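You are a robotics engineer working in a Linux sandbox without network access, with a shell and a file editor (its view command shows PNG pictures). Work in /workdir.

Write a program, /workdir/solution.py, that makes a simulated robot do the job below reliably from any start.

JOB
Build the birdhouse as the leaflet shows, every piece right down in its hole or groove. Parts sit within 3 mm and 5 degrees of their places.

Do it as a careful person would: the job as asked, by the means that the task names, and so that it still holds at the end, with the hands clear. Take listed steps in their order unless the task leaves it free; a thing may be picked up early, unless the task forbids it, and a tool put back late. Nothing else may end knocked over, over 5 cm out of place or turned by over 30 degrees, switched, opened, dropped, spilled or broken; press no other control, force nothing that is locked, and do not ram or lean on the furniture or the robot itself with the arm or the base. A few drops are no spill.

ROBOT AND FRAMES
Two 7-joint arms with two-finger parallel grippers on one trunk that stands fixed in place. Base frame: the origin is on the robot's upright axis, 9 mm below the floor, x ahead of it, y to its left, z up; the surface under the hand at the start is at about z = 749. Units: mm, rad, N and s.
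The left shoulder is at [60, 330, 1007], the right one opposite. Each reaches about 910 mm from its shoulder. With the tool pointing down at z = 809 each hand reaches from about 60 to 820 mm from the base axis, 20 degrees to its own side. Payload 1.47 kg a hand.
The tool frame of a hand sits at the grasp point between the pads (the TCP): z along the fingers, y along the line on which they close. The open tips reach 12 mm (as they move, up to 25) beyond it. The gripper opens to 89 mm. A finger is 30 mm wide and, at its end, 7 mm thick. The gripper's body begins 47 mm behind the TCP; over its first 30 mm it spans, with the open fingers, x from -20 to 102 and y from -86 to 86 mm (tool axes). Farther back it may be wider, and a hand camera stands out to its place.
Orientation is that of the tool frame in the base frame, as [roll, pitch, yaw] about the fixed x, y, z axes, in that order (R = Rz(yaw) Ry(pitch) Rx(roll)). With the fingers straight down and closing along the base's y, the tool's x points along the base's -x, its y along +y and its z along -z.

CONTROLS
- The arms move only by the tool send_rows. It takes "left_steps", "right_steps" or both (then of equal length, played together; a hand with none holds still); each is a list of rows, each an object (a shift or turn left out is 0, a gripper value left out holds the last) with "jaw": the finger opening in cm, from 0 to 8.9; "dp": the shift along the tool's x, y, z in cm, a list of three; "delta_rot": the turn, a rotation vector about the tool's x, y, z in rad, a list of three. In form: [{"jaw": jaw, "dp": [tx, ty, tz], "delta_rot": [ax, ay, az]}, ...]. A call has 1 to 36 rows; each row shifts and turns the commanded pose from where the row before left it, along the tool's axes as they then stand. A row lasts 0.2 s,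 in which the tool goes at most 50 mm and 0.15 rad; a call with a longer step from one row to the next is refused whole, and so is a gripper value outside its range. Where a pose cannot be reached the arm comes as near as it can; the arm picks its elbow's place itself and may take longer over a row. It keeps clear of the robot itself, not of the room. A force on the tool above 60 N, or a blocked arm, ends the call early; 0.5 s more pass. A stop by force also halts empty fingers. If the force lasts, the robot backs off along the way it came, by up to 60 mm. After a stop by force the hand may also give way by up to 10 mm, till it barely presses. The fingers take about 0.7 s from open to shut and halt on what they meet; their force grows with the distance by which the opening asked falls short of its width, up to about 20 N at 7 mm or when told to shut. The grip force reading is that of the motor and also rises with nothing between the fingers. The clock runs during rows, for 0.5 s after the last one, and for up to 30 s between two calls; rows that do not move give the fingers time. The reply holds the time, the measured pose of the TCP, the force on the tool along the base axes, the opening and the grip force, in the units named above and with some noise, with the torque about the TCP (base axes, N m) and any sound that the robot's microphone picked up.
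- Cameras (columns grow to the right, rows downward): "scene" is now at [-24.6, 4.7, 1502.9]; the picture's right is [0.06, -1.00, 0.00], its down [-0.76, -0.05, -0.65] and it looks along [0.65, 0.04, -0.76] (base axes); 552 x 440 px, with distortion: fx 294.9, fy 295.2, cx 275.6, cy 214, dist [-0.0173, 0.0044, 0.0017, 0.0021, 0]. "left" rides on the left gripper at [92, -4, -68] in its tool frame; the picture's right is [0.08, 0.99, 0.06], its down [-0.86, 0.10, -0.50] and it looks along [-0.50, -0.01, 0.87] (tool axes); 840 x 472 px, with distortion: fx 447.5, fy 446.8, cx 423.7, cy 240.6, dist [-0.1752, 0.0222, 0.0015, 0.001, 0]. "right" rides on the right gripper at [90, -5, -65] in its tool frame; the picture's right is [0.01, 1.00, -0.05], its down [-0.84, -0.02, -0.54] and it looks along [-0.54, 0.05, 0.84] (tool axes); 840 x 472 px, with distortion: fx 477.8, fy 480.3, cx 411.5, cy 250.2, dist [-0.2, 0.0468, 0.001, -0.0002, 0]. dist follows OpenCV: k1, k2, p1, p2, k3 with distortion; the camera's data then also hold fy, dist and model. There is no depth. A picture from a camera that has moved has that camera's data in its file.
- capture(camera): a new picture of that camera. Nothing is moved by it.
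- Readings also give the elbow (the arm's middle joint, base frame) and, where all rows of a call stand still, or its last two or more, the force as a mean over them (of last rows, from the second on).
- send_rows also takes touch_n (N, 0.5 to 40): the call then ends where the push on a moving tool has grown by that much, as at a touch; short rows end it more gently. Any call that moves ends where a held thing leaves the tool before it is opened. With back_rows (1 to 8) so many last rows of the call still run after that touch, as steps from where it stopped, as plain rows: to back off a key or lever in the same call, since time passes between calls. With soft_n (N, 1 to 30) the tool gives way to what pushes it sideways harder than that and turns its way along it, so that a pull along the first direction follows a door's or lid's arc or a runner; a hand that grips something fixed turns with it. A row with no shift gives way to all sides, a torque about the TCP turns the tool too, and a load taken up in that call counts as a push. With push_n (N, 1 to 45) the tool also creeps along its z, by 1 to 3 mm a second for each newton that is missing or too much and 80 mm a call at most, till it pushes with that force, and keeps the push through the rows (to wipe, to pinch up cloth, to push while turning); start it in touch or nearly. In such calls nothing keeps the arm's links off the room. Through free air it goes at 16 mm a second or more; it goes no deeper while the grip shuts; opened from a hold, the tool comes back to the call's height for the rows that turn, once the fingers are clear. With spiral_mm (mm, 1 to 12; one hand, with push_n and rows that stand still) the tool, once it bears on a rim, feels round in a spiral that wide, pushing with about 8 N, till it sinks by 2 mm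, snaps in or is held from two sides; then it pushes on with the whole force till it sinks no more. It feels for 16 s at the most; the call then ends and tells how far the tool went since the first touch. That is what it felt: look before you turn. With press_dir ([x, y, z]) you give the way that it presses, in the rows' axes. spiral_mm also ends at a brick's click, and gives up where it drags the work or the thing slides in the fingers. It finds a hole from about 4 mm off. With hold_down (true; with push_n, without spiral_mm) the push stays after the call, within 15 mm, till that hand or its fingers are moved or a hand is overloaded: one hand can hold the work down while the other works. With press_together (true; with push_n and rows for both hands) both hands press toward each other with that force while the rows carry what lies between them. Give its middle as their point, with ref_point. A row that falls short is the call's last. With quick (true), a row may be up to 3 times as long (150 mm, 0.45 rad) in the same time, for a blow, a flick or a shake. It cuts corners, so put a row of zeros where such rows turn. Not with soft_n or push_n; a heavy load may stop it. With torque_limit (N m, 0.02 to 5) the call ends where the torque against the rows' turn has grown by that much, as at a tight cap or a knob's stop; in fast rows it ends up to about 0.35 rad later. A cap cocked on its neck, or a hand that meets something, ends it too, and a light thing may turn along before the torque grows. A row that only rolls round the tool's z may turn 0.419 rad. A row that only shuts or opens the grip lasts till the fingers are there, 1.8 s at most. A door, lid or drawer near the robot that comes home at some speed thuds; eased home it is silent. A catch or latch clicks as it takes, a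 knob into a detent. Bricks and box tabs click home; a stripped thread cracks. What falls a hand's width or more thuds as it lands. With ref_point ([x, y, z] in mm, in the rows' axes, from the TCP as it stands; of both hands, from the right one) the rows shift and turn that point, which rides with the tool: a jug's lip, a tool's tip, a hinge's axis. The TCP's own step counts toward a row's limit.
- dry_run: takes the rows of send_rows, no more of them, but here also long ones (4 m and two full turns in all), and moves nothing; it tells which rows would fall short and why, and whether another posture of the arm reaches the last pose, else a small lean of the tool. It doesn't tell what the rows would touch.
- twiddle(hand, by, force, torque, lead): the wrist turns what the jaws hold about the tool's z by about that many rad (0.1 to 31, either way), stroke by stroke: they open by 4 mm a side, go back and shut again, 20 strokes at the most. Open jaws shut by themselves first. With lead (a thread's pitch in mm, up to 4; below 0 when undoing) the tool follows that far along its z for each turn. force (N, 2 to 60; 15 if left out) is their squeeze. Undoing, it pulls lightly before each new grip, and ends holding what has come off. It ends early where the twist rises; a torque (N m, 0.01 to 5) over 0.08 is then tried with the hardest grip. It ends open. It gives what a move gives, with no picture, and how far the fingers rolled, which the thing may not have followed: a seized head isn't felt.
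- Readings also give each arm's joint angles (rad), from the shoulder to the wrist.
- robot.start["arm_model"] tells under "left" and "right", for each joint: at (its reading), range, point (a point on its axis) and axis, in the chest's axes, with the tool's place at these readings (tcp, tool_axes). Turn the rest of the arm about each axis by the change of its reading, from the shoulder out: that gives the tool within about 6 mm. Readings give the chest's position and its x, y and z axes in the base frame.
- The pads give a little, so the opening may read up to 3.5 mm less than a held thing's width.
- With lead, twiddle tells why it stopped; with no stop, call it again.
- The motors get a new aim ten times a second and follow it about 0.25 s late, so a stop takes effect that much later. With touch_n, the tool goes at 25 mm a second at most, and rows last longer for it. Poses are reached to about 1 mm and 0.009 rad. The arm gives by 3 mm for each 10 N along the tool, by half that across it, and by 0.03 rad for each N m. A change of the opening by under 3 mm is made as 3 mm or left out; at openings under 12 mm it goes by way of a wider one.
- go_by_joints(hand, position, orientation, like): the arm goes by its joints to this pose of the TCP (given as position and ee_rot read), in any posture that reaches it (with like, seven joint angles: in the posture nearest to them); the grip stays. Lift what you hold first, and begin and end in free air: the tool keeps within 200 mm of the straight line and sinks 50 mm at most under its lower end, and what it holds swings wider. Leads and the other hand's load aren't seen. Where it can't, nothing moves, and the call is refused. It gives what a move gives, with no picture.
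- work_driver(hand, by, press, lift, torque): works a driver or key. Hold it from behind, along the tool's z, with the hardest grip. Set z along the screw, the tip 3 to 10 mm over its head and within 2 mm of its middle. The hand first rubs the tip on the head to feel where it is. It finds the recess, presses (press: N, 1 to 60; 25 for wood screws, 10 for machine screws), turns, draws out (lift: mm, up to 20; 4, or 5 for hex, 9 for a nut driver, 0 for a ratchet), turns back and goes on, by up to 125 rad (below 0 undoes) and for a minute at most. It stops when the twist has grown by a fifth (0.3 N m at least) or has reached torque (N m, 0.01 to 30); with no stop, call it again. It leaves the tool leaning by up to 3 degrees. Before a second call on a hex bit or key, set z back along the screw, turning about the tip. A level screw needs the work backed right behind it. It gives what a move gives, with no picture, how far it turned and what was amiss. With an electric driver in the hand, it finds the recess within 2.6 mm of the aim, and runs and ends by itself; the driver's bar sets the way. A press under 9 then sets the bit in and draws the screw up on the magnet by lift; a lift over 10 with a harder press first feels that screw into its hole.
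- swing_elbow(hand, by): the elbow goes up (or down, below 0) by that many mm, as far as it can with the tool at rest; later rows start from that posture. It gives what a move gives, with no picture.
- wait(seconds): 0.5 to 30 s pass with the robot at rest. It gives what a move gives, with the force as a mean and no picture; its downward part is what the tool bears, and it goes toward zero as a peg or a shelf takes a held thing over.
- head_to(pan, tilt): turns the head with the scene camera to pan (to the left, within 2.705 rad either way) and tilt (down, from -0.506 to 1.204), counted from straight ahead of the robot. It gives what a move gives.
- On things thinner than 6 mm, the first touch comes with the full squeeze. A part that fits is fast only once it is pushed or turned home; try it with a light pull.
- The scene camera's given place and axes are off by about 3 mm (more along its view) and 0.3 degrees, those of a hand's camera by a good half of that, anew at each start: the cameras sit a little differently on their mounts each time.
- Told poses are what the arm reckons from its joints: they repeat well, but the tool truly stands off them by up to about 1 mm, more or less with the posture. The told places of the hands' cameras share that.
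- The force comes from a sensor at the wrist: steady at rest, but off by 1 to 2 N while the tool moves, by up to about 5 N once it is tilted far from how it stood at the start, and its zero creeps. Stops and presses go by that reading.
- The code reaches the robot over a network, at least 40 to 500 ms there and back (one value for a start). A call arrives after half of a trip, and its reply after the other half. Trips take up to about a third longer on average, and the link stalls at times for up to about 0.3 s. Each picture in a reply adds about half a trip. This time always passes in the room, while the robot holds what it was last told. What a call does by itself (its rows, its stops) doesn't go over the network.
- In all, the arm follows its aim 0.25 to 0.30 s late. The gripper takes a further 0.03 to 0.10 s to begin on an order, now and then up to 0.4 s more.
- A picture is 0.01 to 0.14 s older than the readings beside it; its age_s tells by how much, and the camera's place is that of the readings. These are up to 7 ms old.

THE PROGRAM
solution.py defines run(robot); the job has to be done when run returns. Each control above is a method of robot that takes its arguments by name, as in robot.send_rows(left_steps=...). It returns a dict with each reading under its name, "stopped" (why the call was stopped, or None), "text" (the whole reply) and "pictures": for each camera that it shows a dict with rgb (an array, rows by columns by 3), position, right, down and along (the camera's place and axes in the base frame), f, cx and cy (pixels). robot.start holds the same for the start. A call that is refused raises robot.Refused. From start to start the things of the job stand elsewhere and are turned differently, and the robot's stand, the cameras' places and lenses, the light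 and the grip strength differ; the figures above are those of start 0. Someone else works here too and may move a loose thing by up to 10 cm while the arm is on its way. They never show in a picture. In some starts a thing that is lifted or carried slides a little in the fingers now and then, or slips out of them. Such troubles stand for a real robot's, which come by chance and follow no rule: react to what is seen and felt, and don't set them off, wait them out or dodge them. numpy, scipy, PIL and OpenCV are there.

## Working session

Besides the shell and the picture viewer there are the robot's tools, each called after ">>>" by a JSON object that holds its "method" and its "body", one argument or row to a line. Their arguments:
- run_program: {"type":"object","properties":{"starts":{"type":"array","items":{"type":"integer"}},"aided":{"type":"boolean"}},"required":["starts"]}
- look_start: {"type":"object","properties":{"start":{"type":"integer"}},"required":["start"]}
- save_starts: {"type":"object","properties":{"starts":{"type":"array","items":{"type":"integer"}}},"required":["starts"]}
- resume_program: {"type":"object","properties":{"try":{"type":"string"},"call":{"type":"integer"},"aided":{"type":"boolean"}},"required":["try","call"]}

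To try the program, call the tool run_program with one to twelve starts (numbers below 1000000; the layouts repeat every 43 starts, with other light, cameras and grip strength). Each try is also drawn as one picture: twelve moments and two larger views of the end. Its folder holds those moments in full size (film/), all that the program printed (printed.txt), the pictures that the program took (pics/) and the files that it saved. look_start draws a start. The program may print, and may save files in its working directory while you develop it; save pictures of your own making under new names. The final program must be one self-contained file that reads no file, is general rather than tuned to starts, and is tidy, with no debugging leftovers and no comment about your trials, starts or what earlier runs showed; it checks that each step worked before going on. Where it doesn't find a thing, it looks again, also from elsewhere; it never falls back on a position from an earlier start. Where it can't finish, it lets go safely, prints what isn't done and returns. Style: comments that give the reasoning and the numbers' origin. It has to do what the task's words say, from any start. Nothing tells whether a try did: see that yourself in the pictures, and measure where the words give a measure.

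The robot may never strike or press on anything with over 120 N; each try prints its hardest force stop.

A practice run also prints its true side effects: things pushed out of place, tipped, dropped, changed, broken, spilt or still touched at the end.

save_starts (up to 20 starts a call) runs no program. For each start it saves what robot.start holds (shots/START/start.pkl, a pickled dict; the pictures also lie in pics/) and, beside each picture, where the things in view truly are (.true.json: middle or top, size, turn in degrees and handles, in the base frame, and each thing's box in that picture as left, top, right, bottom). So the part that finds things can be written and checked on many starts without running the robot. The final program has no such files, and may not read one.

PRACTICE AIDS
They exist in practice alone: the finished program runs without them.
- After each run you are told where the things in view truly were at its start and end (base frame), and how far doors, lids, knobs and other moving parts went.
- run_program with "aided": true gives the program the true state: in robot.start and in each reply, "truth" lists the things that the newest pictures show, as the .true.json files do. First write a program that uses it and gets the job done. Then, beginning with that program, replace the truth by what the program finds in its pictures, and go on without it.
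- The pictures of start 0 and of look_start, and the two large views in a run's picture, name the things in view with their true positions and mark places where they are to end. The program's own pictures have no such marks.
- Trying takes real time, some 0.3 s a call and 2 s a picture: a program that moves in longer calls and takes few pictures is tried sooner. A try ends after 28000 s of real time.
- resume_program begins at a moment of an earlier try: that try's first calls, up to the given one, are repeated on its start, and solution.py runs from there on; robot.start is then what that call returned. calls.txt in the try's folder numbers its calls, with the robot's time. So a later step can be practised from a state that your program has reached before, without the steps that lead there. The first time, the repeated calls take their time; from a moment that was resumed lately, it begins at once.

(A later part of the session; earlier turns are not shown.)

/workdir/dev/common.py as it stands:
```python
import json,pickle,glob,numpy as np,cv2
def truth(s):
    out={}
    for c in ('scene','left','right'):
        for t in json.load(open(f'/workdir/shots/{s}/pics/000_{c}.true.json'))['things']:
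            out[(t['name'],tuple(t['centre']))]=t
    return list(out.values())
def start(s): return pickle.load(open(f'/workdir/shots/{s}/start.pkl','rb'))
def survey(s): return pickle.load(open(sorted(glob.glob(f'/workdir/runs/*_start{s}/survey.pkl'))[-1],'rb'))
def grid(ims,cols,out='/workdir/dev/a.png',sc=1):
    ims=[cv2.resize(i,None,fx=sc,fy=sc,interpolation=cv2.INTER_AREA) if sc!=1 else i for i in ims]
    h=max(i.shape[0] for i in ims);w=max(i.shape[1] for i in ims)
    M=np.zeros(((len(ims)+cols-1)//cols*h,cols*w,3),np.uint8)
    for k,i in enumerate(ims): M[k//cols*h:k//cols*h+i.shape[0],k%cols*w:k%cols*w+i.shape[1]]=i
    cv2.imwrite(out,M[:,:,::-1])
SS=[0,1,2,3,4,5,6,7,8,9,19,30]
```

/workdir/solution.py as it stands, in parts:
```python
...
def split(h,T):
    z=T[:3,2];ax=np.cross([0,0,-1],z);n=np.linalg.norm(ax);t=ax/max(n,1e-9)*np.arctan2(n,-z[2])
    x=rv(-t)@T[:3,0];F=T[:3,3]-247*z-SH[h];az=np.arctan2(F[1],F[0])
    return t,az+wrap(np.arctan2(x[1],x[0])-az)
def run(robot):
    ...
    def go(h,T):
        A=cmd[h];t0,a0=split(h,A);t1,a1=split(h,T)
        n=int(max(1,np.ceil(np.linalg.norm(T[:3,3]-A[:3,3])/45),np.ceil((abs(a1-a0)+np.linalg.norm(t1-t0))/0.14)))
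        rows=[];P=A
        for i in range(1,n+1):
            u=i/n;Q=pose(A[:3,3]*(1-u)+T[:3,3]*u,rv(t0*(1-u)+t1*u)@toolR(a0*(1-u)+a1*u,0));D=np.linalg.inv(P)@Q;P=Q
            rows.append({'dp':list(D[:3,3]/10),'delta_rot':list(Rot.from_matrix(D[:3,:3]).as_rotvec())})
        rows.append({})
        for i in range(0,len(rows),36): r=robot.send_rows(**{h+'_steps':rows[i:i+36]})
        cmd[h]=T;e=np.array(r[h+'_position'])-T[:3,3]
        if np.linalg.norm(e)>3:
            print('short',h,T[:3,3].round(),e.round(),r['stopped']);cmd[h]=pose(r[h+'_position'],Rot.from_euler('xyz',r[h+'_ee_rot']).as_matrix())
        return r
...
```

View /workdir/dev/a.png

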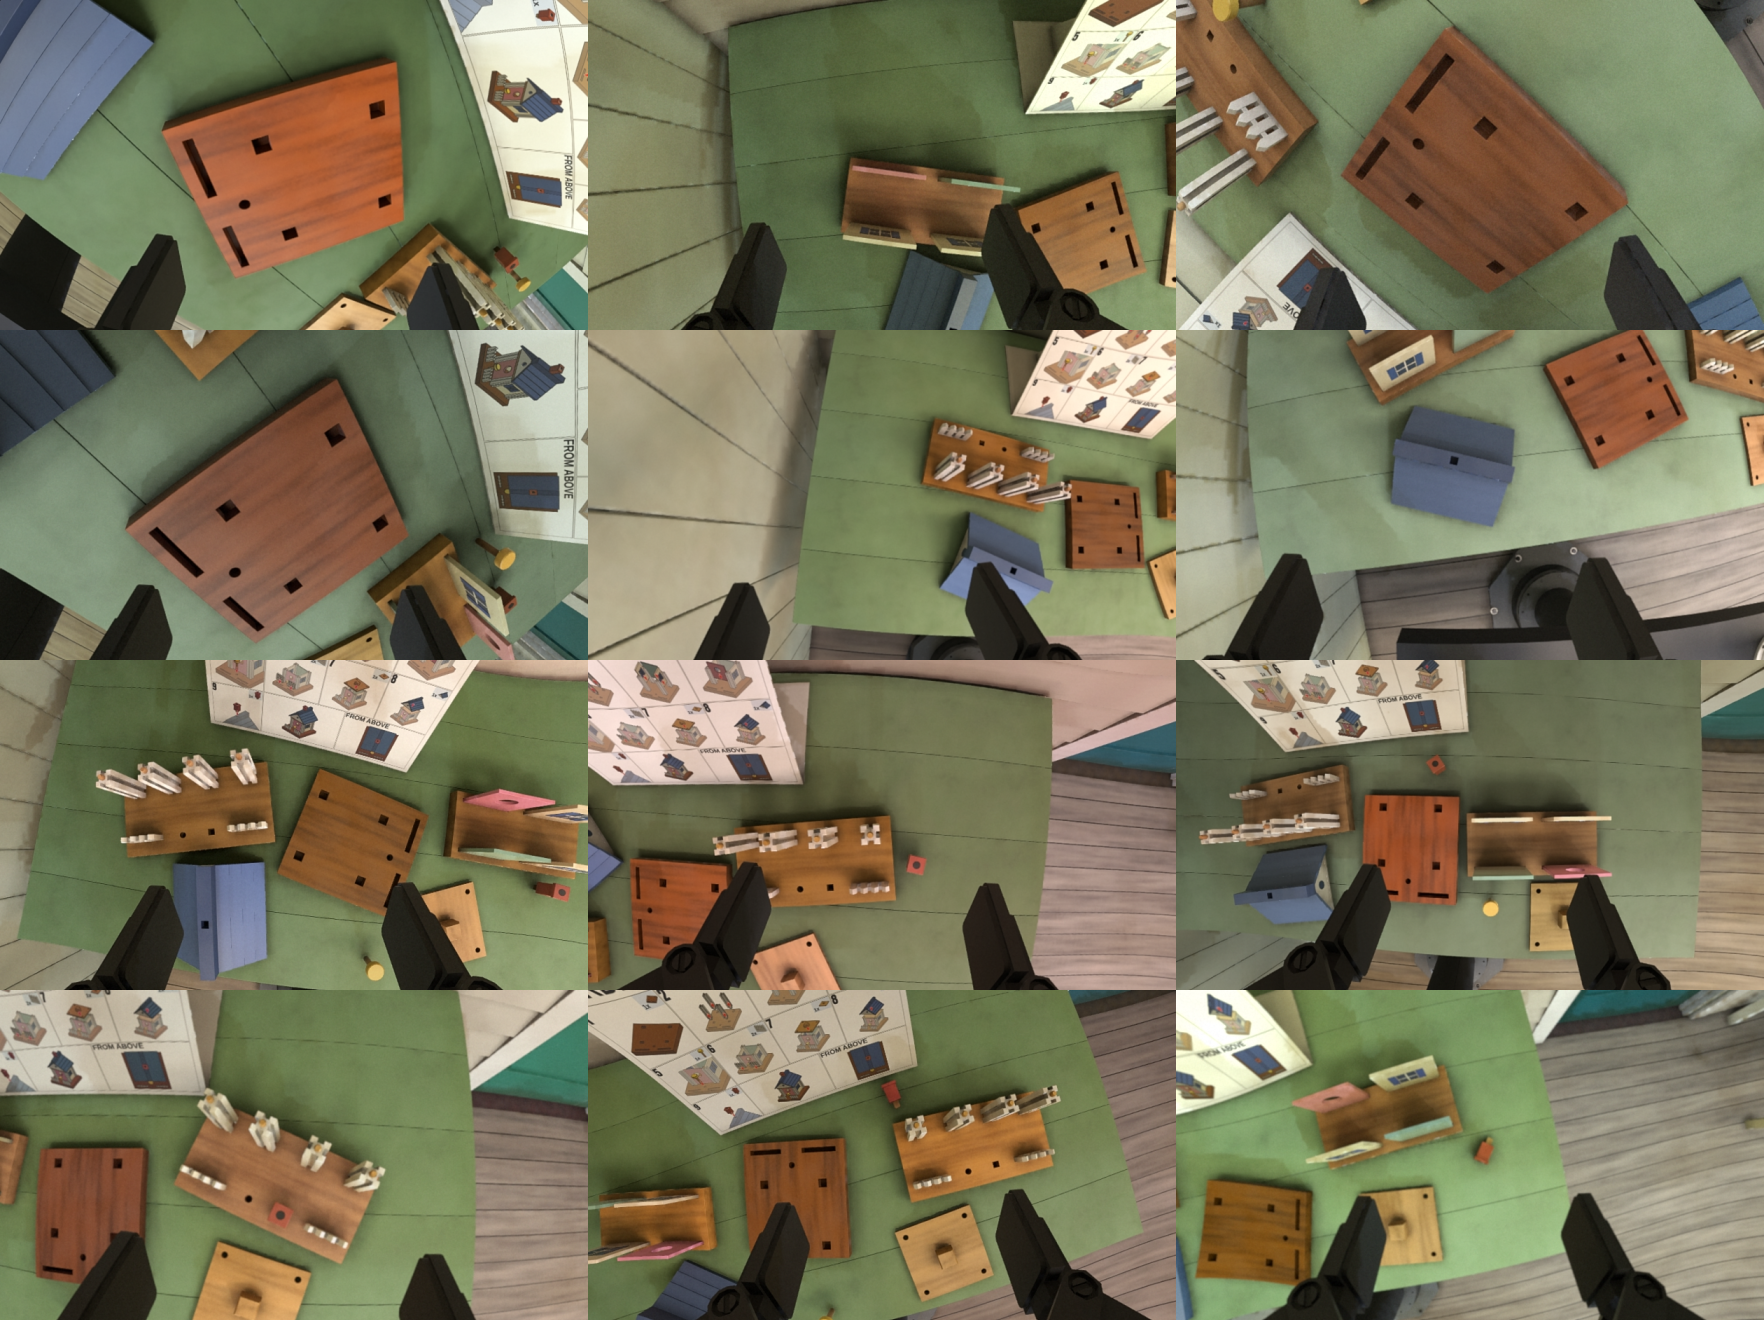

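```bash
mkdir -p /workdir/dev/src; cd /workdir/dev/src; cat > 10_frames.py <<'E'
import itertools
from functools import lru_cache

import cv2
import numpy as np
from scipy.spatial.transform import Rotation

cv2.setNumThreads(1)

# ----------------------------------------------------------------------------------------------
# Poses: 4 x 4 matrices in the base frame, mm and rad
# ----------------------------------------------------------------------------------------------

X, Y, Z = np.eye(3)


def rot(vector):
    return cv2.Rodrigues(np.asarray(vector, float))[0]


def rotvec(R):
    return Rotation.from_matrix(R[:3, :3]).as_rotvec()


def pose(p=(0, 0, 0), R=None):
    T = np.eye(4)
    T[:3, 3] = p
    if R is not None:
        T[:3, :3] = R
    return T


def level(x, y, z, yaw=0.0):
    return pose((x, y, z), rot(yaw * Z))


def inv(T):
    return pose(-T[:3, :3].T @ T[:3, 3], T[:3, :3].T)


def apply(T, points):
    return np.asarray(points, float) @ T[:3, :3].T + T[:3, 3]


def shifted(T, by):
    return pose(T[:3, 3] + by, T[:3, :3])


def norm(v):
    return np.linalg.norm(v, axis=-1)


def unit(v):
    return v / np.maximum(norm(v), 1e-9)[..., None]


def wrap(angle):
    return (angle + np.pi) % (2 * np.pi) - np.pi


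def azimuth(v):
    return np.arctan2(v[1], v[0])


def tilt_of(T):
    return np.arccos(np.clip(T[2, 2], -1, 1))


E
cat > 20_shapes.py <<'E'
# ----------------------------------------------------------------------------------------------
# Shapes: unions of convex prisms, with flat marks for holes and windows
# ----------------------------------------------------------------------------------------------

TABLE, WOOD, PINE, WHITE, CREAM, PINK, MINT, BLUE, YELLOW, RED, DARK = range(11)


def rectangle(width, depth, x=0.0, y=0.0):
    return np.array([(-1, -1), (1, -1), (1, 1), (-1, 1)]) * (width / 2, depth / 2) + (x, y)


def circle(diameter, x=0.0, y=0.0):
    """A 20-gon whose sides are on average as far out as the circle."""
    a = np.arange(20) * np.pi / 10
    return 0.504 * diameter * np.stack([np.cos(a), np.sin(a)], 1) + (x, y)


def in_plane(outline, at, axis=2):
    return np.insert(np.asarray(outline, float), axis, at, axis=1)


class Prism:
    """A convex outline drawn out along one axis."""

    def __init__(self, outline, low, high, colour=DARK, axis=2):
        a, b = in_plane(outline, low, axis), in_plane(outline, high, axis)
        n = len(a)
        self.colour = colour
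        self.corners = np.vstack([a, b])
        self.faces = [np.array([a[i - 1], a[i], b[i], b[i - 1]]) for i in range(n)] + [a, b]
        first = np.array([f[:3] for f in self.faces])
        normals = unit(np.cross(first[:, 1] - first[:, 0], first[:, 2] - first[:, 1]))
        outward = ((first[:, 0] - self.corners.mean(0)) * normals).sum(1)
        self.normals = m = normals * np.sign(outward)[:, None]
        self.offsets = (m * first[:, 0]).sum(1)
        self.edges = []
        for i in range(n):
            self.edges += [(a[i - 1], a[i], m[i], m[n]), (b[i - 1], b[i], m[i], m[n + 1]),
                           (a[i], b[i], m[i], m[(i + 1) % n])]


def box(width, depth, low, high, colour=DARK, x=0.0, y=0.0):
    return Prism(rectangle(width, depth, x, y), low, high, colour)


class Mark:
    """A hole's mouth or a painted patch on a face that looks along +-axis."""

    def __init__(self, outline, at, colour=DARK, axis=2, side=1):
        self.corners = in_plane(outline, at, axis)
        self.normal = side * np.eye(3)[axis]
        self.colour = colour
        self.slab = Prism(outline, at - 0.1, at + 0.1, colour, axis)


class Shape:
    EDGE_STEP = 1.0  # mm between the samples along an edge

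    def __init__(self, prisms, marks=(), turns=1):
        self.prisms, self.marks = prisms, marks
        self.turns = turns  # so many turns about z look alike
        self.normals = np.vstack([p.normals for p in prisms])
        self.offsets = np.concatenate([p.offsets for p in prisms])
        self.starts = np.cumsum([0] + [len(p.offsets) for p in prisms[:-1]])
        self.corners = np.vstack([p.corners for p in prisms])
        self.low, self.high = self.corners.min(0), self.corners.max(0)
        self.middle = (self.low + self.high) / 2
        self.radius = norm(self.corners - self.middle).max()

    def distance(self, points):
        """A lower bound of the distance to the surface; below 0 inside."""
        beyond = points @ self.normals.T - self.offsets
        return np.maximum.reduceat(beyond, self.starts, axis=1).min(1)

    def blocks(self, eye, points, grow):
        """Which lines of sight from eye to the points pass through the shape, grown a little."""
        along = (points - eye) @ self.normals.T
        along[np.abs(along) < 1e-9] = 1e-9
        t = (self.offsets + grow - self.normals @ eye) / along
        enter = np.maximum.reduceat(np.where(along < 0, t, 0), self.starts, axis=1)
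        leave = np.minimum.reduceat(np.where(along > 0, t, 1), self.starts, axis=1)
        return (np.maximum(enter, 0) < np.minimum(leave, 1)).any(1)

    @lru_cache(None)
    def edge_samples(self):
        """Points on the outer edges: place, direction and the normals of the two faces."""
        lines = [e for p in self.prisms for e in p.edges]
        lines += [(m.corners[i - 1], m.corners[i], m.normal, m.normal)
                  for m in self.marks for i in range(len(m.corners))]
        rows = []
        for a, b, n1, n2 in lines:
            count = max(1, round(norm(b - a) / self.EDGE_STEP))
            points = a + np.outer((np.arange(count) + 0.5) / count, b - a)
            rows.append(np.hstack([points, np.tile(np.r_[unit(b - a), n1, n2], (count, 1))]))
        p, d, n1, n2 = np.split(np.vstack(rows), 4, axis=1)
        # Where another prism adjoins either face, this is a seam and not an edge.
        keep = norm(n1 - n2) < 1e-6
        keep |= ((self.distance(p + 0.3 * n1 - 0.1 * n2) > 0)
                 & (self.distance(p + 0.3 * n2 - 0.1 * n1) > 0))
        return p[keep], d[keep], n1[keep], n2[keep]

    @lru_cache(None)
    def surface_samples(self, count):
        """About count points spread over the outside: place, normal, colour, area of each."""
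        fans = [(f[0], f[i - 1], f[i], n, p.colour) for p in self.prisms
                for f, n in zip(p.faces, p.normals) for i in range(2, len(f))]
        a, b, c, normals, colours = (np.array(column) for column in zip(*fans))
        areas = np.cumsum(norm(np.cross(b - a, c - a)) / 2)
        k = np.arange(count) + 0.5
        i = np.searchsorted(areas, k / count * areas[-1])
        uv = np.outer(k, (0.754878, 0.569840)) % 1  # the evenly spread R2 sequence
        uv = np.where(uv.sum(1, keepdims=True) > 1, 1 - uv, uv)
        points = a[i] + uv[:, :1] * (b - a)[i] + uv[:, 1:] * (c - a)[i]
        normals, colours = normals[i], colours[i]
        for m in self.marks:
            colours[(points @ m.slab.normals.T < m.slab.offsets).all(1)] = m.colour
        keep = self.distance(points + 0.2 * normals) > 0
        return points[keep], normals[keep], colours[keep], areas[-1] / count


# The kit at scale 1, as measured in rectified close-ups; all pieces share one scale, which is
# measured at each start. Each piece's origin is the middle of its foot. The floor's y axis
# points to the back of the house.
FLOOR_TOP, RACK_TOP, HOLE_DEPTH = 22, 24, 14
HOUSE_Y, POST_AT = 27, 55
POST_HOLES = [(i * POST_AT, HOUSE_Y + j * POST_AT) for j in (1, -1) for i in (1, -1)]
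PERCH_HOLE = (0, -62)
FENCE_SLOTS = [(50, -87), (-50, -87)]
RACK_POSTS = [(x, 44) for x in (-99, -33, 33, 99)]
RACK_FENCES = [(-90, -42), (90, -42)]
RACK_PERCH, RACK_CHIMNEY = (-25, -42), (25, -42)
RACK_WALLS = [(x, y) for x in (-64, 64) for y in (-45, 45)]
QUARTERS = list(itertools.product((1, -1), repeat=2))


def wall_shape(colour, patches):
    marks = [Mark(outline, 3 * side, paint, 1, side) for outline, paint in patches
             for side in (1, -1)]
    return Shape([box(95, 6, 0, 98, colour)], marks, 2)


def fence_shape():
    picket = np.array([(-6, 18), (6, 18), (6, 47), (0, 53), (-6, 47)])
    pickets = [Prism(picket + (x, 0), -4, 4, WHITE, 1) for x in (-24, -8, 8, 24)]
    return Shape([box(60, 8, 0, 18, WHITE), box(56, 4, 33, 39, WHITE)] + pickets, turns=2)


def roof_shape():
    slope = np.array([(83, 0), (83, 7), (10, 63), (5, 60)])
    gable = [(-70, 0), (70, 0), (70, 8), (5, 59), (-5, 59), (-70, 8)]
    return Shape([box(160, 22, 62, 88, BLUE), Prism(slope, -80, 80, BLUE, 0),
                  Prism(slope * (-1, 1), -80, 80, BLUE, 0), Prism(gable, -70, 70, CREAM, 0)],
                 [Mark(rectangle(11, 11), 88)], 2)


SHAPES = {
    "floor": Shape(
        [box(190, 208, 0, FLOOR_TOP, WOOD)],
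        [Mark(rectangle(15, 15, *at), FLOOR_TOP) for at in POST_HOLES]
        + [Mark(rectangle(61, 9, *at), FLOOR_TOP) for at in FENCE_SLOTS]
        + [Mark(circle(11, *PERCH_HOLE), FLOOR_TOP)]),
    "post rack": Shape(
        [box(260, 136, 0, RACK_TOP, WOOD)],
        [Mark(circle(11, *RACK_PERCH), RACK_TOP), Mark(rectangle(11, 11, *RACK_CHIMNEY), RACK_TOP)]),
    "wall rack": Shape([box(250, 120, 0, RACK_TOP, WOOD)], turns=2),
    "post": Shape(
        [box(14, 14, 0, 113, WHITE), Prism(circle(8), 113, 121, PINE)]
        + [box(8.4, 8.4, 13, 113, WHITE, 7.8 * i, 7.8 * j) for i, j in QUARTERS], turns=4),
    "plain wall": wall_shape(MINT, []),
    "window wall": wall_shape(CREAM, [(rectangle(56, 40, 0, 57), BLUE)]),
    "door wall": wall_shape(PINK, [(circle(34, 0, 60), DARK)]),
    "perch": Shape([Prism(circle(9), 0, 44, PINE), Prism(circle(28), 44, 56, YELLOW)], turns=24),
    "fence": fence_shape(),
    "ceiling": Shape(
        [box(140, 140, 0, 10, PINE), box(30, 30, 10, 33, PINE)],
        [Mark(circle(10, i * POST_AT, j * POST_AT), 10) for i, j in QUARTERS], 4),
    "roof": roof_shape(),
    "chimney": Shape(
        [box(10, 10, 0, 12, PINE), box(22, 22, 12, 40, RED), box(26, 26, 40, 45, RED)],
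        [Mark(circle(12), 45)], 4),
}


class Thing:
    """A shape at a pose and a scale."""

    def __init__(self, kind, T, scale=1.0, shape=None):
        self.kind, self.T, self.scale = kind, T, scale
        self.shape = shape or SHAPES[kind]

    def at(self, T):
        return Thing(self.kind, T, self.scale, self.shape)

    def world(self, points):
        return apply(self.T, self.scale * np.asarray(points))

    def local(self, points):
        return (points - self.T[:3, 3]) @ self.T[:3, :3] / self.scale

    def seat(self, x, y, z, yaw=0.0):
        return self.T @ level(*self.scale * np.array([x, y, z]), yaw)

    def distance(self, points):
        return self.scale * self.shape.distance(self.local(points))

    @property
    def middle(self):
        return self.world(self.shape.middle)

    @property
    def radius(self):
        return self.scale * self.shape.radius

    @property
    def corners(self):
        return self.world(self.shape.corners)


def finger_reach(opening):
    """How far the tips stand beyond the TCP: they swing on 55 mm links (12 open, 25 at most)."""
    return np.sqrt(55 ** 2 - (opening / 2 - 9) ** 2) - 30


@lru_cache(None)
def hand_shape(opening):
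    """The gripper in its tool frame, as outlined in the other hand's pictures."""
    g, tip = opening / 2, finger_reach(opening)
    prisms = [Prism([(-21, -47), (21, -47), (38, -150), (-38, -150)], -52, 52, axis=1)]
    knuckle = np.array([(g + 3, tip - 38), (g + 18, tip - 38), (min(g + 50, 86), tip - 66),
                        (min(g + 50, 86), tip - 85), (40, -95), (5, -47)])
    for side in (1, -1):
        prisms += [box(31, 6.5, tip - 42, tip, y=side * (g + 3.25)),
                   box(17, 13, tip - 42, tip - 5, y=side * (g + 6.5)),
                   Prism(knuckle * (side, 1), -15, 15, axis=0)]
    return Shape(prisms)


E
cat > 30_views.py <<'E'
# ----------------------------------------------------------------------------------------------
# Pictures, and the fit of shapes to their edges
# ----------------------------------------------------------------------------------------------


def hidden(eye, points, things, owner=None):
    """Which points can't be seen from eye. Things other than the owner count 0.6 mm larger."""
    out = np.zeros(len(points), bool)
    rays = unit(points - eye)
    for thing in things:
        to = thing.middle - eye
        near = ~out & (to @ to - np.maximum(rays @ to, 0) ** 2 < (thing.radius + 1) ** 2)
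        if near.any():
            grow = -0.1 if thing is owner else 1.5 if thing.kind == "hand" else 0.6
            out[near] = thing.shape.blocks(thing.local(eye), thing.local(points[near]), grow)
    return out


class View:
    """A picture, undistorted; T is the camera's pose (x right, y down, z along the view)."""

    def __init__(self, picture, camera, correction, tool=None, hands=()):
        self.camera, self.tool, self.hands = camera, tool, list(hands)
        axes = np.array([picture["right"], picture["down"], picture["along"]]).T
        self.told = pose(picture["position"], Rotation.from_matrix(axes).as_matrix())
        self.T = self.told @ correction
        self.f = float(picture["f"])
        height, width = picture["rgb"].shape[:2]
        lens = np.array([[self.f, 0, picture["cx"]], [0, picture.get("fy", self.f), picture["cy"]],
                         [0, 0, 1]])
        self.size = np.array([int(1.2 * width), int(1.12 * height)])  # room for the barrel
        self.centre = np.round(self.size / 2) + lens[:2, 2] % 1
        ideal = np.array([[self.f, 0, self.centre[0]], [0, self.f, self.centre[1]], [0, 0, 1]])
        u, v = cv2.initUndistortRectifyMap(lens, np.array(picture.get("dist", np.zeros(5)), float),
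                                           None, ideal, tuple(self.size), cv2.CV_32FC1)
        self.valid = (u > 2) & (v > 2) & (u < width - 3) & (v < height - 3)
        self.rgb = cv2.remap(cv2.GaussianBlur(picture["rgb"].astype(np.float32), (0, 0), 0.6),
                             u, v, cv2.INTER_CUBIC, borderMode=cv2.BORDER_REPLICATE)
        self.colours = None

    @property
    def eye(self):
        return self.T[:3, 3]

    def project(self, points):
        c = (points - self.eye) @ self.T[:3, :3]
        depth = np.maximum(c[..., 2], 1.0)
        return self.f * c[..., :2] / depth[..., None] + self.centre, depth

    def shows(self, pixels):
        u, v = np.moveaxis(np.clip(np.round(pixels), 0, self.size - 1).astype(int), -1, 0)
        return self.valid[v, u] & (pixels > 2).all(-1) & (pixels < self.size - 3).all(-1)

    def sample(self, pixels):
        flat = pixels.reshape(len(pixels), -1, 2).astype(np.float32)
        out = cv2.remap(self.rgb, flat, None, cv2.INTER_LINEAR, borderMode=cv2.BORDER_REPLICATE)
        return out.reshape(pixels.shape[:-1] + (3,))


def visible_edges(thing, eye, others, step):
    """Samples of the edges that face the eye, about step rad apart: place, direction, weight."""
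    p, d, n1, n2 = thing.shape.edge_samples()
    to_eye = thing.local(eye) - p
    far = norm(to_eye)
    c1, c2, lengthwise = ((v * to_eye).sum(1) / far for v in (n1, n2, d))
    bend = (n1 * n2).sum(1)
    outline = c1 * c2 < 0
    # A crease is fainter than an outline, merges with it on a face seen edge-on, and doesn't
    # exist between the facets of a round thing.
    crease = np.select([bend > 0.9999, bend < 0.9], [1.0, 0.5], 0.0)
    weight = np.where(outline, 1.0, crease * np.clip(np.minimum(c1, c2) / 0.15 - 0.5, 0, 1))
    share = Shape.EDGE_STEP * np.sqrt(np.maximum(1 - lengthwise ** 2, 0)) / far / step
    keep = (weight > 0) & (np.arange(len(p)) * 0.618034 % 1 < share)
    points = thing.world(p[keep])
    seen = ~hidden(eye, points, [thing] + [o for o in others if o is not thing], thing)
    return points[seen], d[keep][seen] @ thing.T[:3, :3].T, weight[keep][seen]


class Edges:
    """For each visible edge sample of a thing, the picture's edges within reach pixels of it."""

    CANDIDATES = 6

    def __init__(self, thing, view, others, reach, spacing):
        self.thing, self.view = thing, view
        points, along, weight = visible_edges(thing, view.eye, list(others) + view.hands,
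                                              spacing / view.f)
        inside = view.shows(view.project(points)[0])
        self.points, self.weight = points[inside], weight[inside]
        if not inside.any():
            return
        self.pixels, depth = view.project(self.points)
        tangent = unit(view.project(self.points + 0.1 * along[inside])[0] - self.pixels)
        normal = tangent[:, ::-1] * (1, -1)
        # Pixels along the normal for each mm that the point moves in the base frame.
        inward = -((self.pixels - view.centre) * normal).sum(1)
        self.gain = np.c_[view.f * normal, inward] / depth[:, None] @ view.T[:3, :3].T

        across = np.arange(-reach - 2, reach + 3)
        strip = view.sample(self.pixels[:, None, None] + across[:, None] * normal[:, None, None]
                            + np.array([-1.5, 0, 1.5])[:, None, None] * tangent[:, None, None])
        profile = strip.mean(1)
        slope = norm(profile[:, 2:] - profile[:, :-2]) / 2
        sideways = norm(strip[:, 2, 2:-2] - strip[:, 0, 2:-2]) / 3
        before, here, after = slope[:, :-2], slope[:, 1:-1], slope[:, 2:]
        contrast = here / (norm(profile[:, 2:-2]) + 60)
        # Grain gives a contrast of about 0.01 a pixel, true edges 0.03 to 0.3.
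        strength = contrast ** 2 / (contrast ** 2 + 0.035 ** 2)
        strength *= (here > before) & (here >= after) & (here > 1.7 * sideways)
        peak = across[2:-2] + 0.5 * (before - after) / np.minimum(before + after - 2 * here, -1e-6)
        best = np.argsort(-strength, axis=1)[:, :self.CANDIDATES]
        self.strength = np.take_along_axis(strength, best, 1)
        self.offset = np.where(self.strength > 0, np.take_along_axis(peak, best, 1), 0)

    def support(self):
        """From 0 to 1 for each sample: how well a picture edge lies right on it."""
        return (self.strength * np.exp(-0.5 * (self.offset / 1.1) ** 2)).max(1)


def measure_edges(things, views, others, reach, spacing):
    found = (Edges(t, v, others, reach, spacing) for t in things for v in views)
    return [e for e in found if len(e.points)]


def edge_support(things, views, others):
    """The share of the things' visible edges that the pictures bear out, and their amount."""
    edges = measure_edges(things, views, list(things) + list(others), 3, 3)
    total = sum(e.weight.sum() for e in edges)
    return sum(e.weight @ e.support() for e in edges) / max(total, 1.0), total


class Freedom:
    """A correction shared by things or views, each in a frame of its own.

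    spread gives the expected size of its shift (3), its turn (3) and, if there is a seventh
    value, its change of scale. The correction is kept in units of the spread."""

    def __init__(self, members, frames, spread):
        frames = frames if isinstance(frames, list) else [frames] * len(members)
        self.frames = dict(zip(members, frames))
        self.spread = np.r_[spread, np.zeros(7 - len(spread))]
        self.used = np.flatnonzero(self.spread)
        self.value = np.zeros(len(self.used))

    def jacobian(self, edges):
        for member, sign in ((edges.thing, 1), (edges.view, -1)):
            if member in self.frames:
                A = self.frames[member]
                arm = edges.points - A[:3, 3]
                J = np.c_[edges.gain @ A[:3, :3], np.cross(arm, edges.gain) @ A[:3, :3],
                          (arm * edges.gain).sum(1)]
                return sign * (J * self.spread)[:, self.used]
        return np.zeros((len(edges.points), len(self.used)))

    def move(self, step):
        self.value += step
        d = np.zeros(7)
        d[self.used] = step * self.spread[self.used]
        for member, A in self.frames.items():
            local = inv(A) @ member.T
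            if d[6]:
                local[:3, 3] *= 1 + d[6]
                member.scale *= 1 + d[6]
            member.T = A @ pose(d[:3], rot(d[3:6])) @ local
            self.frames[member] = A @ pose(d[:3])


def on_table(things, shift, turn, rise=0.0, tilt=0.0, growth=0.0):
    """The freedom of things that stand together, about the foot of the first."""
    return Freedom(things, pose(things[0].T[:3, 3]), (shift, shift, rise, tilt, tilt, turn, growth))


def arm_errors(views):
    """The told poses are off by up to 1 mm, differently in each posture of the arm."""
    return [Freedom([v], v.tool, (0.5, 0.5, 0.5, 0.001, 0.001, 0.001)) for v in views
            if v.tool is not None]


def solve_edges(edges, freedoms, reach, guesses):
    """The corrections that best lay the samples on picture edges, from several first guesses.

    Each sample is drawn softly to its candidates, within a width that shrinks to a pixel."""
    J = np.vstack([np.hstack([f.jacobian(e) for f in freedoms]) for e in edges])
    offset, strength, weight = (np.concatenate([getattr(e, name) for e in edges])
                                for name in ("offset", "strength", "weight"))
    weight = 0.5 * weight  # neighbouring samples share their errors
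    so_far = np.concatenate([f.value for f in freedoms])
    steps = np.random.default_rng(0).normal(size=(guesses, len(so_far)))
    moved = np.sqrt(((steps @ J.T) ** 2).mean(1))
    steps *= np.minimum(1, 0.6 * reach / np.maximum(moved, 1e-6))[:, None]
    steps[:3] = 0
    first_width = np.r_[reach / 3, reach / 2, 1.0, np.full(guesses, reach / 6)][:guesses]
    for progress in np.minimum(np.linspace(0, 1.3, 13), 1):
        width = (np.maximum(first_width, 1.0) ** (1 - progress) * 0.9 ** progress)[:, None]
        miss = offset - (steps @ J.T)[..., None]
        pull = strength * np.exp(-0.5 * (miss / width[..., None]) ** 2)
        total = pull.sum(2)
        trust = weight / (total + 0.2) / width
        H = np.swapaxes((trust * total)[..., None] * J, 1, 2) @ J + np.eye(len(so_far))
        g = (trust * (pull * miss).sum(2)) @ J - so_far - steps
        steps = steps + np.linalg.solve(H, g[..., None])[..., 0]
    merit = np.log(pull.max(2) + 0.2) @ weight - 0.5 * ((so_far + steps) ** 2).sum(1)
    return steps[np.argmax(merit)]


def fit(things, views, others, freedoms, reach, guesses=16):
    """Move things and views, within their freedoms, till the edges agree (reach in pixels)."""
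    others = list(things) + [o for o in others if o not in things]
    rounds = [(reach, 7, guesses)] * (reach > 5) + [(5, 4, 1), (3, 3, 1)]
    for reach, spacing, guesses in rounds:
        edges = measure_edges(things, views, others, reach, spacing)
        if not edges:
            return
        step = solve_edges(edges, freedoms, reach, guesses)
        for freedom in freedoms:
            freedom.move(step[:len(freedom.used)])
            step = step[len(freedom.used):]


E
cd ..; cat > build.sh <<'E'
#!/bin/bash
cat /workdir/dev/src/*.py > /workdir/dev/sol.py
[ "$1" = "go" ] && cp /workdir/dev/sol.py /workdir/solution.py
[ "$1" = "dbg" ] && cat /workdir/dev/sol.py /workdir/dev/debug_tail.py > /workdir/solution.py
exit 0
E
chmod +x build.sh; ./build.sh; cat > tools.py <<'E'
import os
os.environ['OMP_NUM_THREADS']='1';os.environ['OPENBLAS_NUM_THREADS']='1'
from common import *
from sol import *
import sol,time
np.set_printoptions(suppress=True,precision=2,linewidth=200)
KIND={'pink door wall':'door wall','red chimney':'chimney','yellow perch':'perch','birdhouse floor':'floor','post block':'post rack','picket fence':'fence','green plain wall':'plain wall','cream window wall':'window wall','blue roof':'roof','wall block':'wall rack','pine ceiling board':'ceiling','grooved corner post':'post'}
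def tool_of(r,h): return pose(r[h+'_position'],Rotation.from_euler('xyz',r[h+'_ee_rot']).as_matrix())
def load_views(s):
    V=[];D=survey(s)
    for d in D:
        r=d['read'];hands=[Thing('hand',tool_of(r,h),shape=hand_shape(round(r[h+'_opening']))) for h in('left','right')]
        v=View(d['pic'],d['cam'],np.eye(4),tool_of(r,d['cam']) if d['cam']!='scene' else None,hands);v.tag=d['tag'];V.append(v)
    return V
def true_things(s):
    T={(t['name'],tuple(t['centre'])):t for t in truth(s%43)}
    try: T.update({(t['name'],tuple(t['centre'])):t for d in survey(s) for t in d['truth']})
    except IndexError: pass
    out=[]
    T=list(T.values())
    num=sum(np.dot(t['size'][:2],(SHAPES[KIND[t['name']]].high-SHAPES[KIND[t['name']]].low)[:2]) for t in T if 'block' not in t['name']);den=sum(((SHAPES[KIND[t['name']]].high-SHAPES[KIND[t['name']]].low)[:2]**2).sum() for t in T if 'block' not in t['name'])
    sc=num/den
    for t in T:
        th=Thing(KIND[t['name']],level(*t['centre'][:2],t['foot_top_z'][0],np.radians(t['yaw'])),sc);th.lying=t['tilt']>20;th.centre=np.array(t['centre'])
        if not any(o.kind==th.kind and norm(o.middle-th.middle)<5 for o in out): out.append(th)
    return out
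def overlay(v,things,others=(),zoom=1,crop=None,pad=25):
    im=np.clip(v.rgb,0,255).astype(np.uint8)
    E=measure_edges(things,[v],list(things)+list(others),3,3)
    x0=y0=0
    if crop is not None:
        P=np.vstack([v.project(t.corners)[0] for t in crop]);x0,y0=np.clip(P.min(0)-pad,0,v.size-20).astype(int);x1,y1=np.clip(P.max(0)+pad,20,v.size).astype(int);im=im[y0:y1,x0:x1]
        if zoom>10: zoom=min(zoom/im.shape[0],zoom/im.shape[1])
    im=cv2.resize(im,None,fx=zoom,fy=zoom,interpolation=cv2.INTER_CUBIC if zoom>1 else cv2.INTER_AREA)
    for e in E:
        for p,s in zip(e.pixels,e.support()):
            q=((p-(x0,y0)+.5)*zoom-.5).round().astype(int)
            if 0<=q[0]<im.shape[1]-1 and 0<=q[1]<im.shape[0]-1: im[q[1]:q[1]+2,q[0]:q[0]+2]=(0,255,255) if s>.4 else (255,0,255)
    return im
E
cat > t1.py <<'E'
from tools import *
import sys
for s in SS:
    V=load_views(s);TT=true_things(s);F=[t for t in TT if t.kind=='floor'][0];F0=F.T.copy();s0=F.scale
    t=time.time()
    cams=[Freedom([v for v in V if v.camera==c],[v.T for v in V if v.camera==c],np.array([1.5,1.5,2,.003,.003,.003])*(2 if c=='scene' else 1)) for c in('left','right','scene')]
    fr=on_table([F],5,.05,5,0,.02);fit([F],V,TT,[fr]+cams,10,4)
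    ae=arm_errors(V);fit([F],V,TT,[fr]+cams+ae,3)
    E=measure_edges([F],V,TT,3,3);res=np.concatenate([np.take_along_axis(e.offset,np.argmax(e.strength*np.exp(-.5*e.offset**2),1)[:,None],1)[e.support()>.4,0] for e in E])
    print(s,'dF',F.T[:3,3]-F0[:3,3],'s %.4f %.4f'%(s0,F.scale),*[c.value*c.spread[:6]*[1,1,1,1e3,1e3,1e3] for c in cams[:2]],'arm %.2f'%np.std([a.value[:3]*.5 for a in ae]),'sup %.2f rms %.2f t %.1f'%(edge_support([F],V,TT)[0],res.std(),time.time()-t))
    out=[]
    for th in TT:
        if th is F or th.lying: continue
        th.scale=F.scale;T0=th.T.copy();fit([th],V[1:],TT,[on_table([th],1.5,.03,1,.02)],5);out.append('%s %s %.2f'%(th.kind[:6],(th.T[:3,3]-T0[:3,3]).round(1),edge_support([th],V[1:],TT)[0]))
    if s in(0,1): print('   ',' '.join(out))
    pickle.dump(([v.T for v in V],[(t.kind,t.T,t.scale,t.lying) for t in TT]),open(f'fit{s}.pkl','wb'))
    if s==0:
        ims=[]
        for k in('floor','post rack','wall rack','roof','ceiling','chimney','perch','fence'):
            th=[t for t in TT if t.kind==k][0];v=max(V[1:],key=lambda v:edge_support([th],[v],TT)[1]);ims.append(overlay(v,TT,zoom=440,crop=[th]))
        grid(ims,4)
E
python t1.py
```

```text
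Traceback (most recent call last):
  File "/workdir/dev/t1.py", line 4, in <module>
    V=load_views(s);TT=true_things(s);F=[t for t in TT if t.kind=='floor'][0];F0=F.T.copy();s0=F.scale
                       ~~~~~~~~~~~^^^
  File "/workdir/dev/tools.py", line 21, in true_things
    num=sum(np.dot(t['size'][:2],(SHAPES[KIND[t['name']]].high-SHAPES[KIND[t['name']]].low)[:2]) for t in T if 'block' not in t['name']);den=sum(((SHAPES[KIND[t['name']]].high-SHAPES[KIND[t['name']]].low)[:2]**2).sum() for t in T if 'block' not in t['name'])
  File "/workdir/dev/tools.py", line 21, in <genexpr>
    num=sum(np.dot(t['size'][:2],(SHAPES[KIND[t['name']]].high-SHAPES[KIND[t['name']]].low)[:2]) for t in T if 'block' not in t['name']);den=sum(((SHAPES[KIND[t['name']]].high-SHAPES[KIND[t['name']]].low)[:2]**2).sum() for t in T if 'block' not in t['name'])
                                         ~~~~^^^^^^^^^^^
KeyError: 'birdhouse leaflet'
```

View /workdir/dev/a.png

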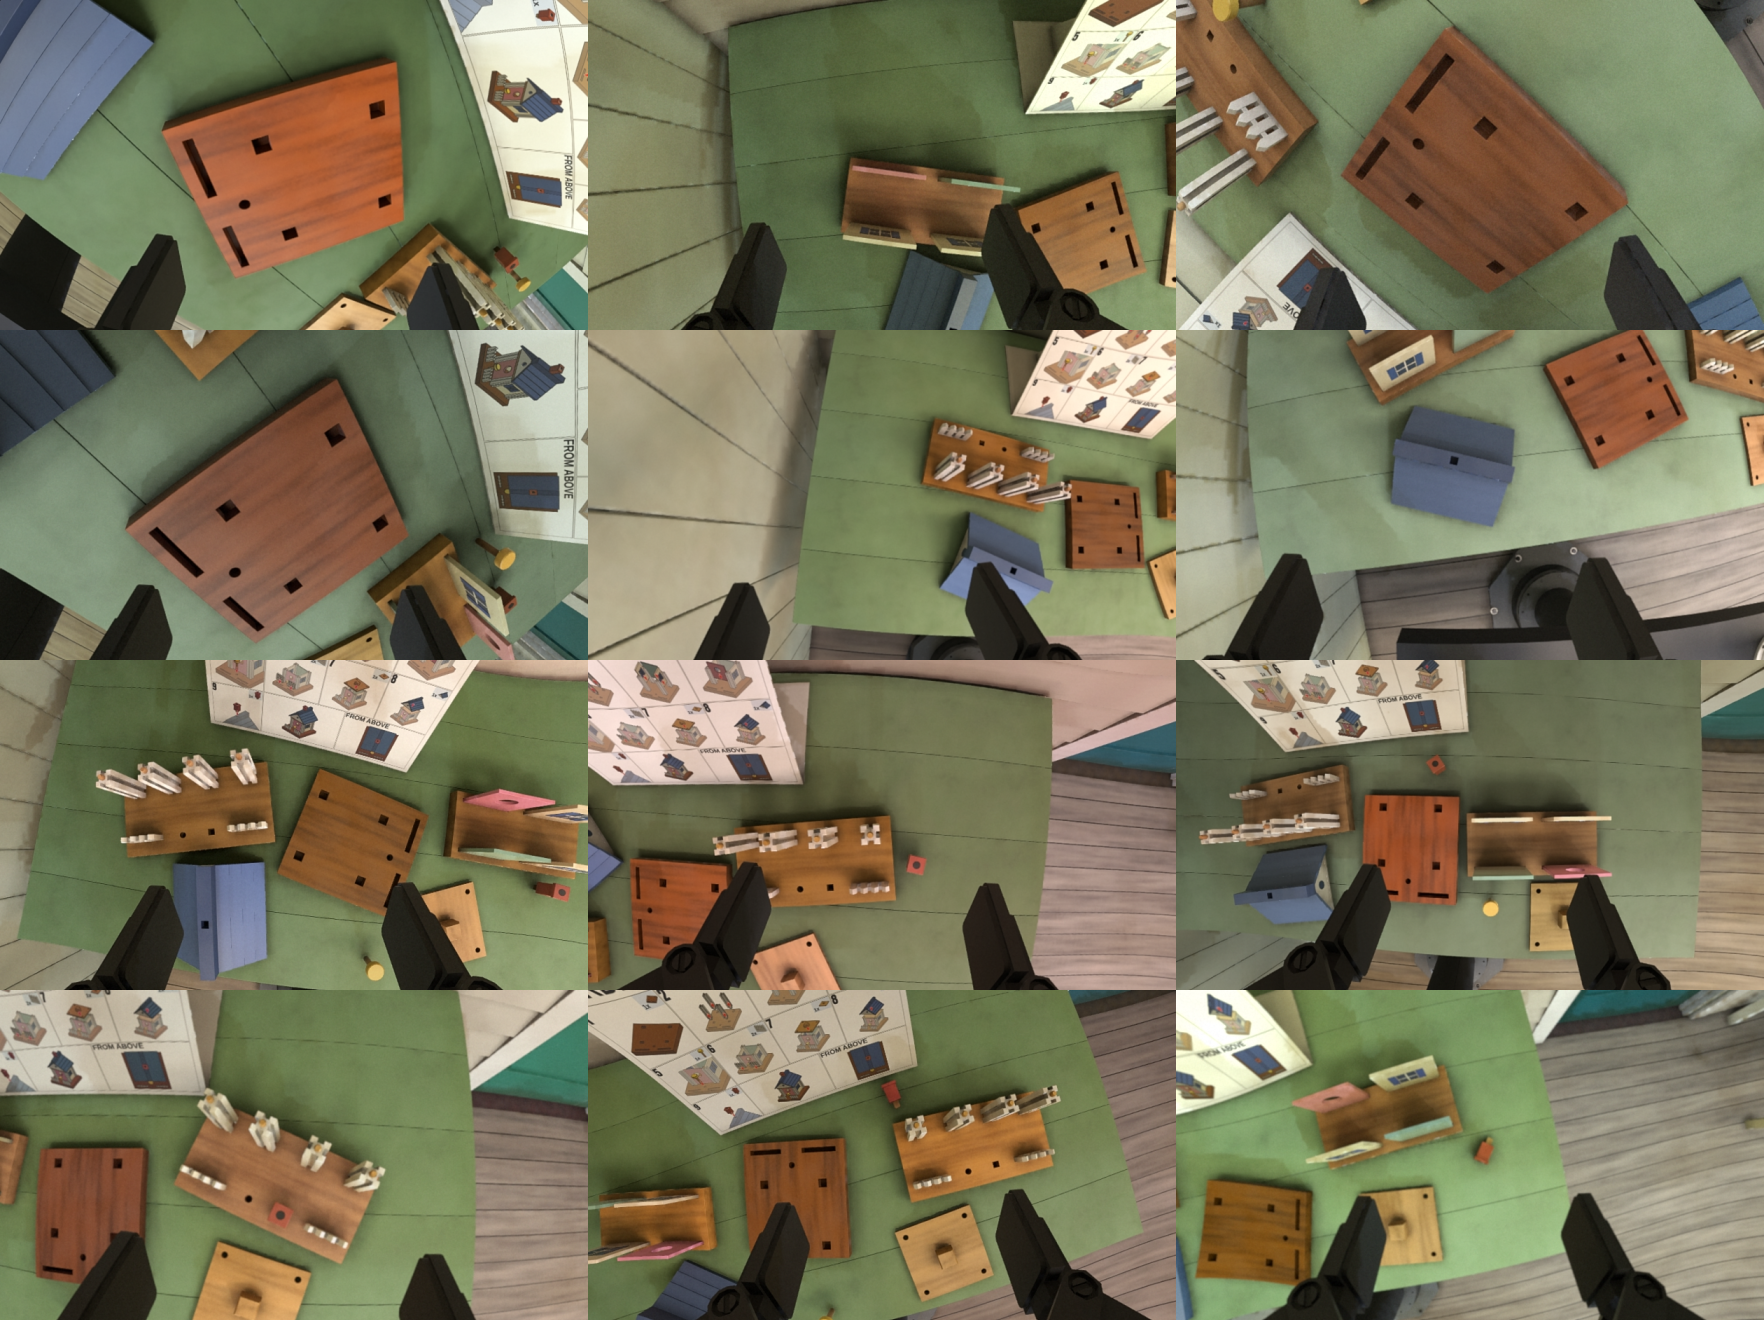

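```bash
cd /workdir/dev; python -c "
from tools import *
for s in SS[:5]:
    print({t['name']:[t[k] for k in ('centre','size','yaw','tilt','foot_top_z')] for d in survey(s) for t in d['truth'] if t['name'] not in KIND or (s==1 and t['name']=='wall block')})
"; sed -i 's/T=list(T.values())/T=[t for t in T.values() if t["name"] in KIND]/' tools.py; python t1.py
```

```text
{'birdhouse leaflet': [[907.0, -48.0, 882.0], [419.0, 192.0, 265.0], -85.0, 0, [749.0, 1014.0]]}
{'wall block': [[600.0, 313.0, 761.0], [262.0, 126.0, 25.0], -102.0, 0, [749.0, 774.0]], 'birdhouse leaflet': [[829.0, -92.0, 874.0], [397.0, 182.0, 251.0], -92.0, 0, [749.0, 1000.0]]}
{'birdhouse leaflet': [[839.0, 119.0, 868.0], [409.0, 188.0, 258.0], -86.0, 0, [739.0, 997.0]]}
{'birdhouse leaflet': [[930.0, -252.0, 882.0], [439.0, 201.0, 277.0], -105.0, 0, [744.0, 1021.0]]}
{'birdhouse leaflet': [[951.0, -173.0, 863.0], [410.0, 188.0, 259.0], -98.0, 0, [734.0, 993.0]]}
0 dF [-0.6   0.13  0.7 ] s 0.9562 0.9524 [ 1.21 -0.21  2.61 -1.59 -1.76  1.62] [-0.56  0.29  1.19 -3.05 -2.67  1.28] arm 0.24 sup 0.83 rms 0.40 t 0.4
    post [-0.5  0.2 -0.1] 0.77 post [ 0.1 -0.   0. ] 0.69 post [ 0.1  0.7 -0.8] 0.66 post [-0.7  0.4 -0.7] 0.61 door w [0.3 0.3 0.8] 0.76 window [-0.5  0.3  0. ] 0.75 plain  [0.2 1.3 0.6] 0.74 window [-0.2  0.   0.4] 0.81 fence [-1.  -1.4 -0.4] 0.57 fence [-0.8  0.5 -0.6] 0.64 perch [ 0.4 -0.   0. ] 0.69 ceilin [-0.2 -0.2 -0.1] 0.71 roof [-1.1 -1.3  3.3] 0.18 chimne [ 0.2 -0.1  0.5] 0.60 post r [-0.5  0.4  1.1] 0.78 wall r [-0.1  0.1  0.8] 0.73
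1 dF [-0.28  0.65  0.01] s 1.0489 1.0462 [-0.8  -1.15  1.37 -1.07  3.16 -3.35] [ 0.05  1.16 -0.2  -5.41  3.8   1.08] arm 0.16 sup 0.82 rms 0.39 t 0.4
    post [0.8 0.8 0.7] 0.81 post [1.1 0.7 0.7] 0.79 post [0.5 1.  0.5] 0.78 post [0.7 0.7 1. ] 0.76 door w [-0.3  0.8  0.6] 0.76 window [-0.6  0.6  0.7] 0.79 plain  [-0.4  0.2  1. ] 0.83 window [-0.5  0.4  0.9] 0.84 fence [0.2 0.6 0.1] 0.61 fence [ 0.8 -0.1  0.3] 0.60 perch [ 0.8 -0.1  0.1] 0.74 ceilin [ 0.2  0.8 -0.8] 0.72 roof [-0.3  0.1  0.4] 0.18 chimne [1.4 0.7 0.6] 0.61 post r [0.6 0.5 0.5] 0.70 wall r [ 0.1 -0.3  0.3] 0.67
2 dF [ 1.2  -0.1   0.34] s 0.9405 0.9389 [-0.26  3.02 -0.14  0.83 -1.06 -0.8 ] [ 1.53 -0.69  4.65 -5.03 -0.32 -2.23] arm 0.41 sup 0.77 rms 0.40 t 0.4
3 dF [-0.11  0.08 -1.31] s 1.0281 1.0248 [ 1.44 -0.59 -3.36 -2.25  2.4   0.84] [ 2.14  0.37  2.86 -1.67 -0.27 -2.72] arm 0.16 sup 0.80 rms 0.35 t 0.5
4 dF [-0.33 -0.65 -0.76] s 0.9802 0.9779 [-0.64  1.7   0.31  3.25  3.35  4.56] [ 1.05 -0.98  1.52 -2.52  2.5  -0.71] arm 0.18 sup 0.81 rms 0.34 t 0.4
5 dF [ 0.17 -0.45 -0.99] s 0.9365 0.9350 [ 0.27  1.85 -0.76  0.41  1.71  3.16] [-1.54  0.53 -1.71  1.03 -0.47  1.47] arm 0.19 sup 0.78 rms 0.38 t 0.4
6 dF [ 0.51 -0.37  1.2 ] s 1.0712 1.0684 [ 0.18 -1.36  1.36 -1.17 -0.04  1.05] [ 0.73  1.51  4.17 -6.18  3.07 -1.57] arm 0.40 sup 0.78 rms 0.38 t 0.4
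7 dF [-0.24  0.03 -1.26] s 1.0427 1.0417 [-0.17  2.32  2.56 -3.34 -1.37 -0.61] [ 1.18 -1.    0.16  1.4  -2.78  2.51] arm 0.22 sup 0.81 rms 0.39 t 0.4
8 dF [ 0.32 -0.56  1.23] s 1.0196 1.0171 [ 0.2   0.34 -0.7   1.68 -0.39  0.92] [-0.14 -1.12  0.26  0.18  0.9   1.34] arm 0.26 sup 0.85 rms 0.37 t 0.3
9 dF [-0.18 -0.9  -0.9 ] s 1.0376 1.0380 [ 1.89 -0.53  1.22 -2.12  3.84 -0.99] [ 1.91  0.38  1.62  1.38 -1.02  0.55] arm 0.36 sup 0.74 rms 0.41 t 0.4
19 dF [ 1.13 -0.62  1.22] s 1.0427 1.0418 [ 0.2   1.45 -3.11 -1.38 -0.37 -0.13] [ 2.24  1.72 -1.69  1.32  2.8   2.91] arm 0.39 sup 0.77 rms 0.39 t 0.4
30 dF [-0.14 -0.21  0.49] s 1.0727 1.0710 [-0.44  2.49  0.86 -0.66  4.92  1.28] [ 0.61  0.32 -0.6  -5.93  1.69 -2.44] arm 0.37 sup 0.76 rms 0.42 t 0.4
```

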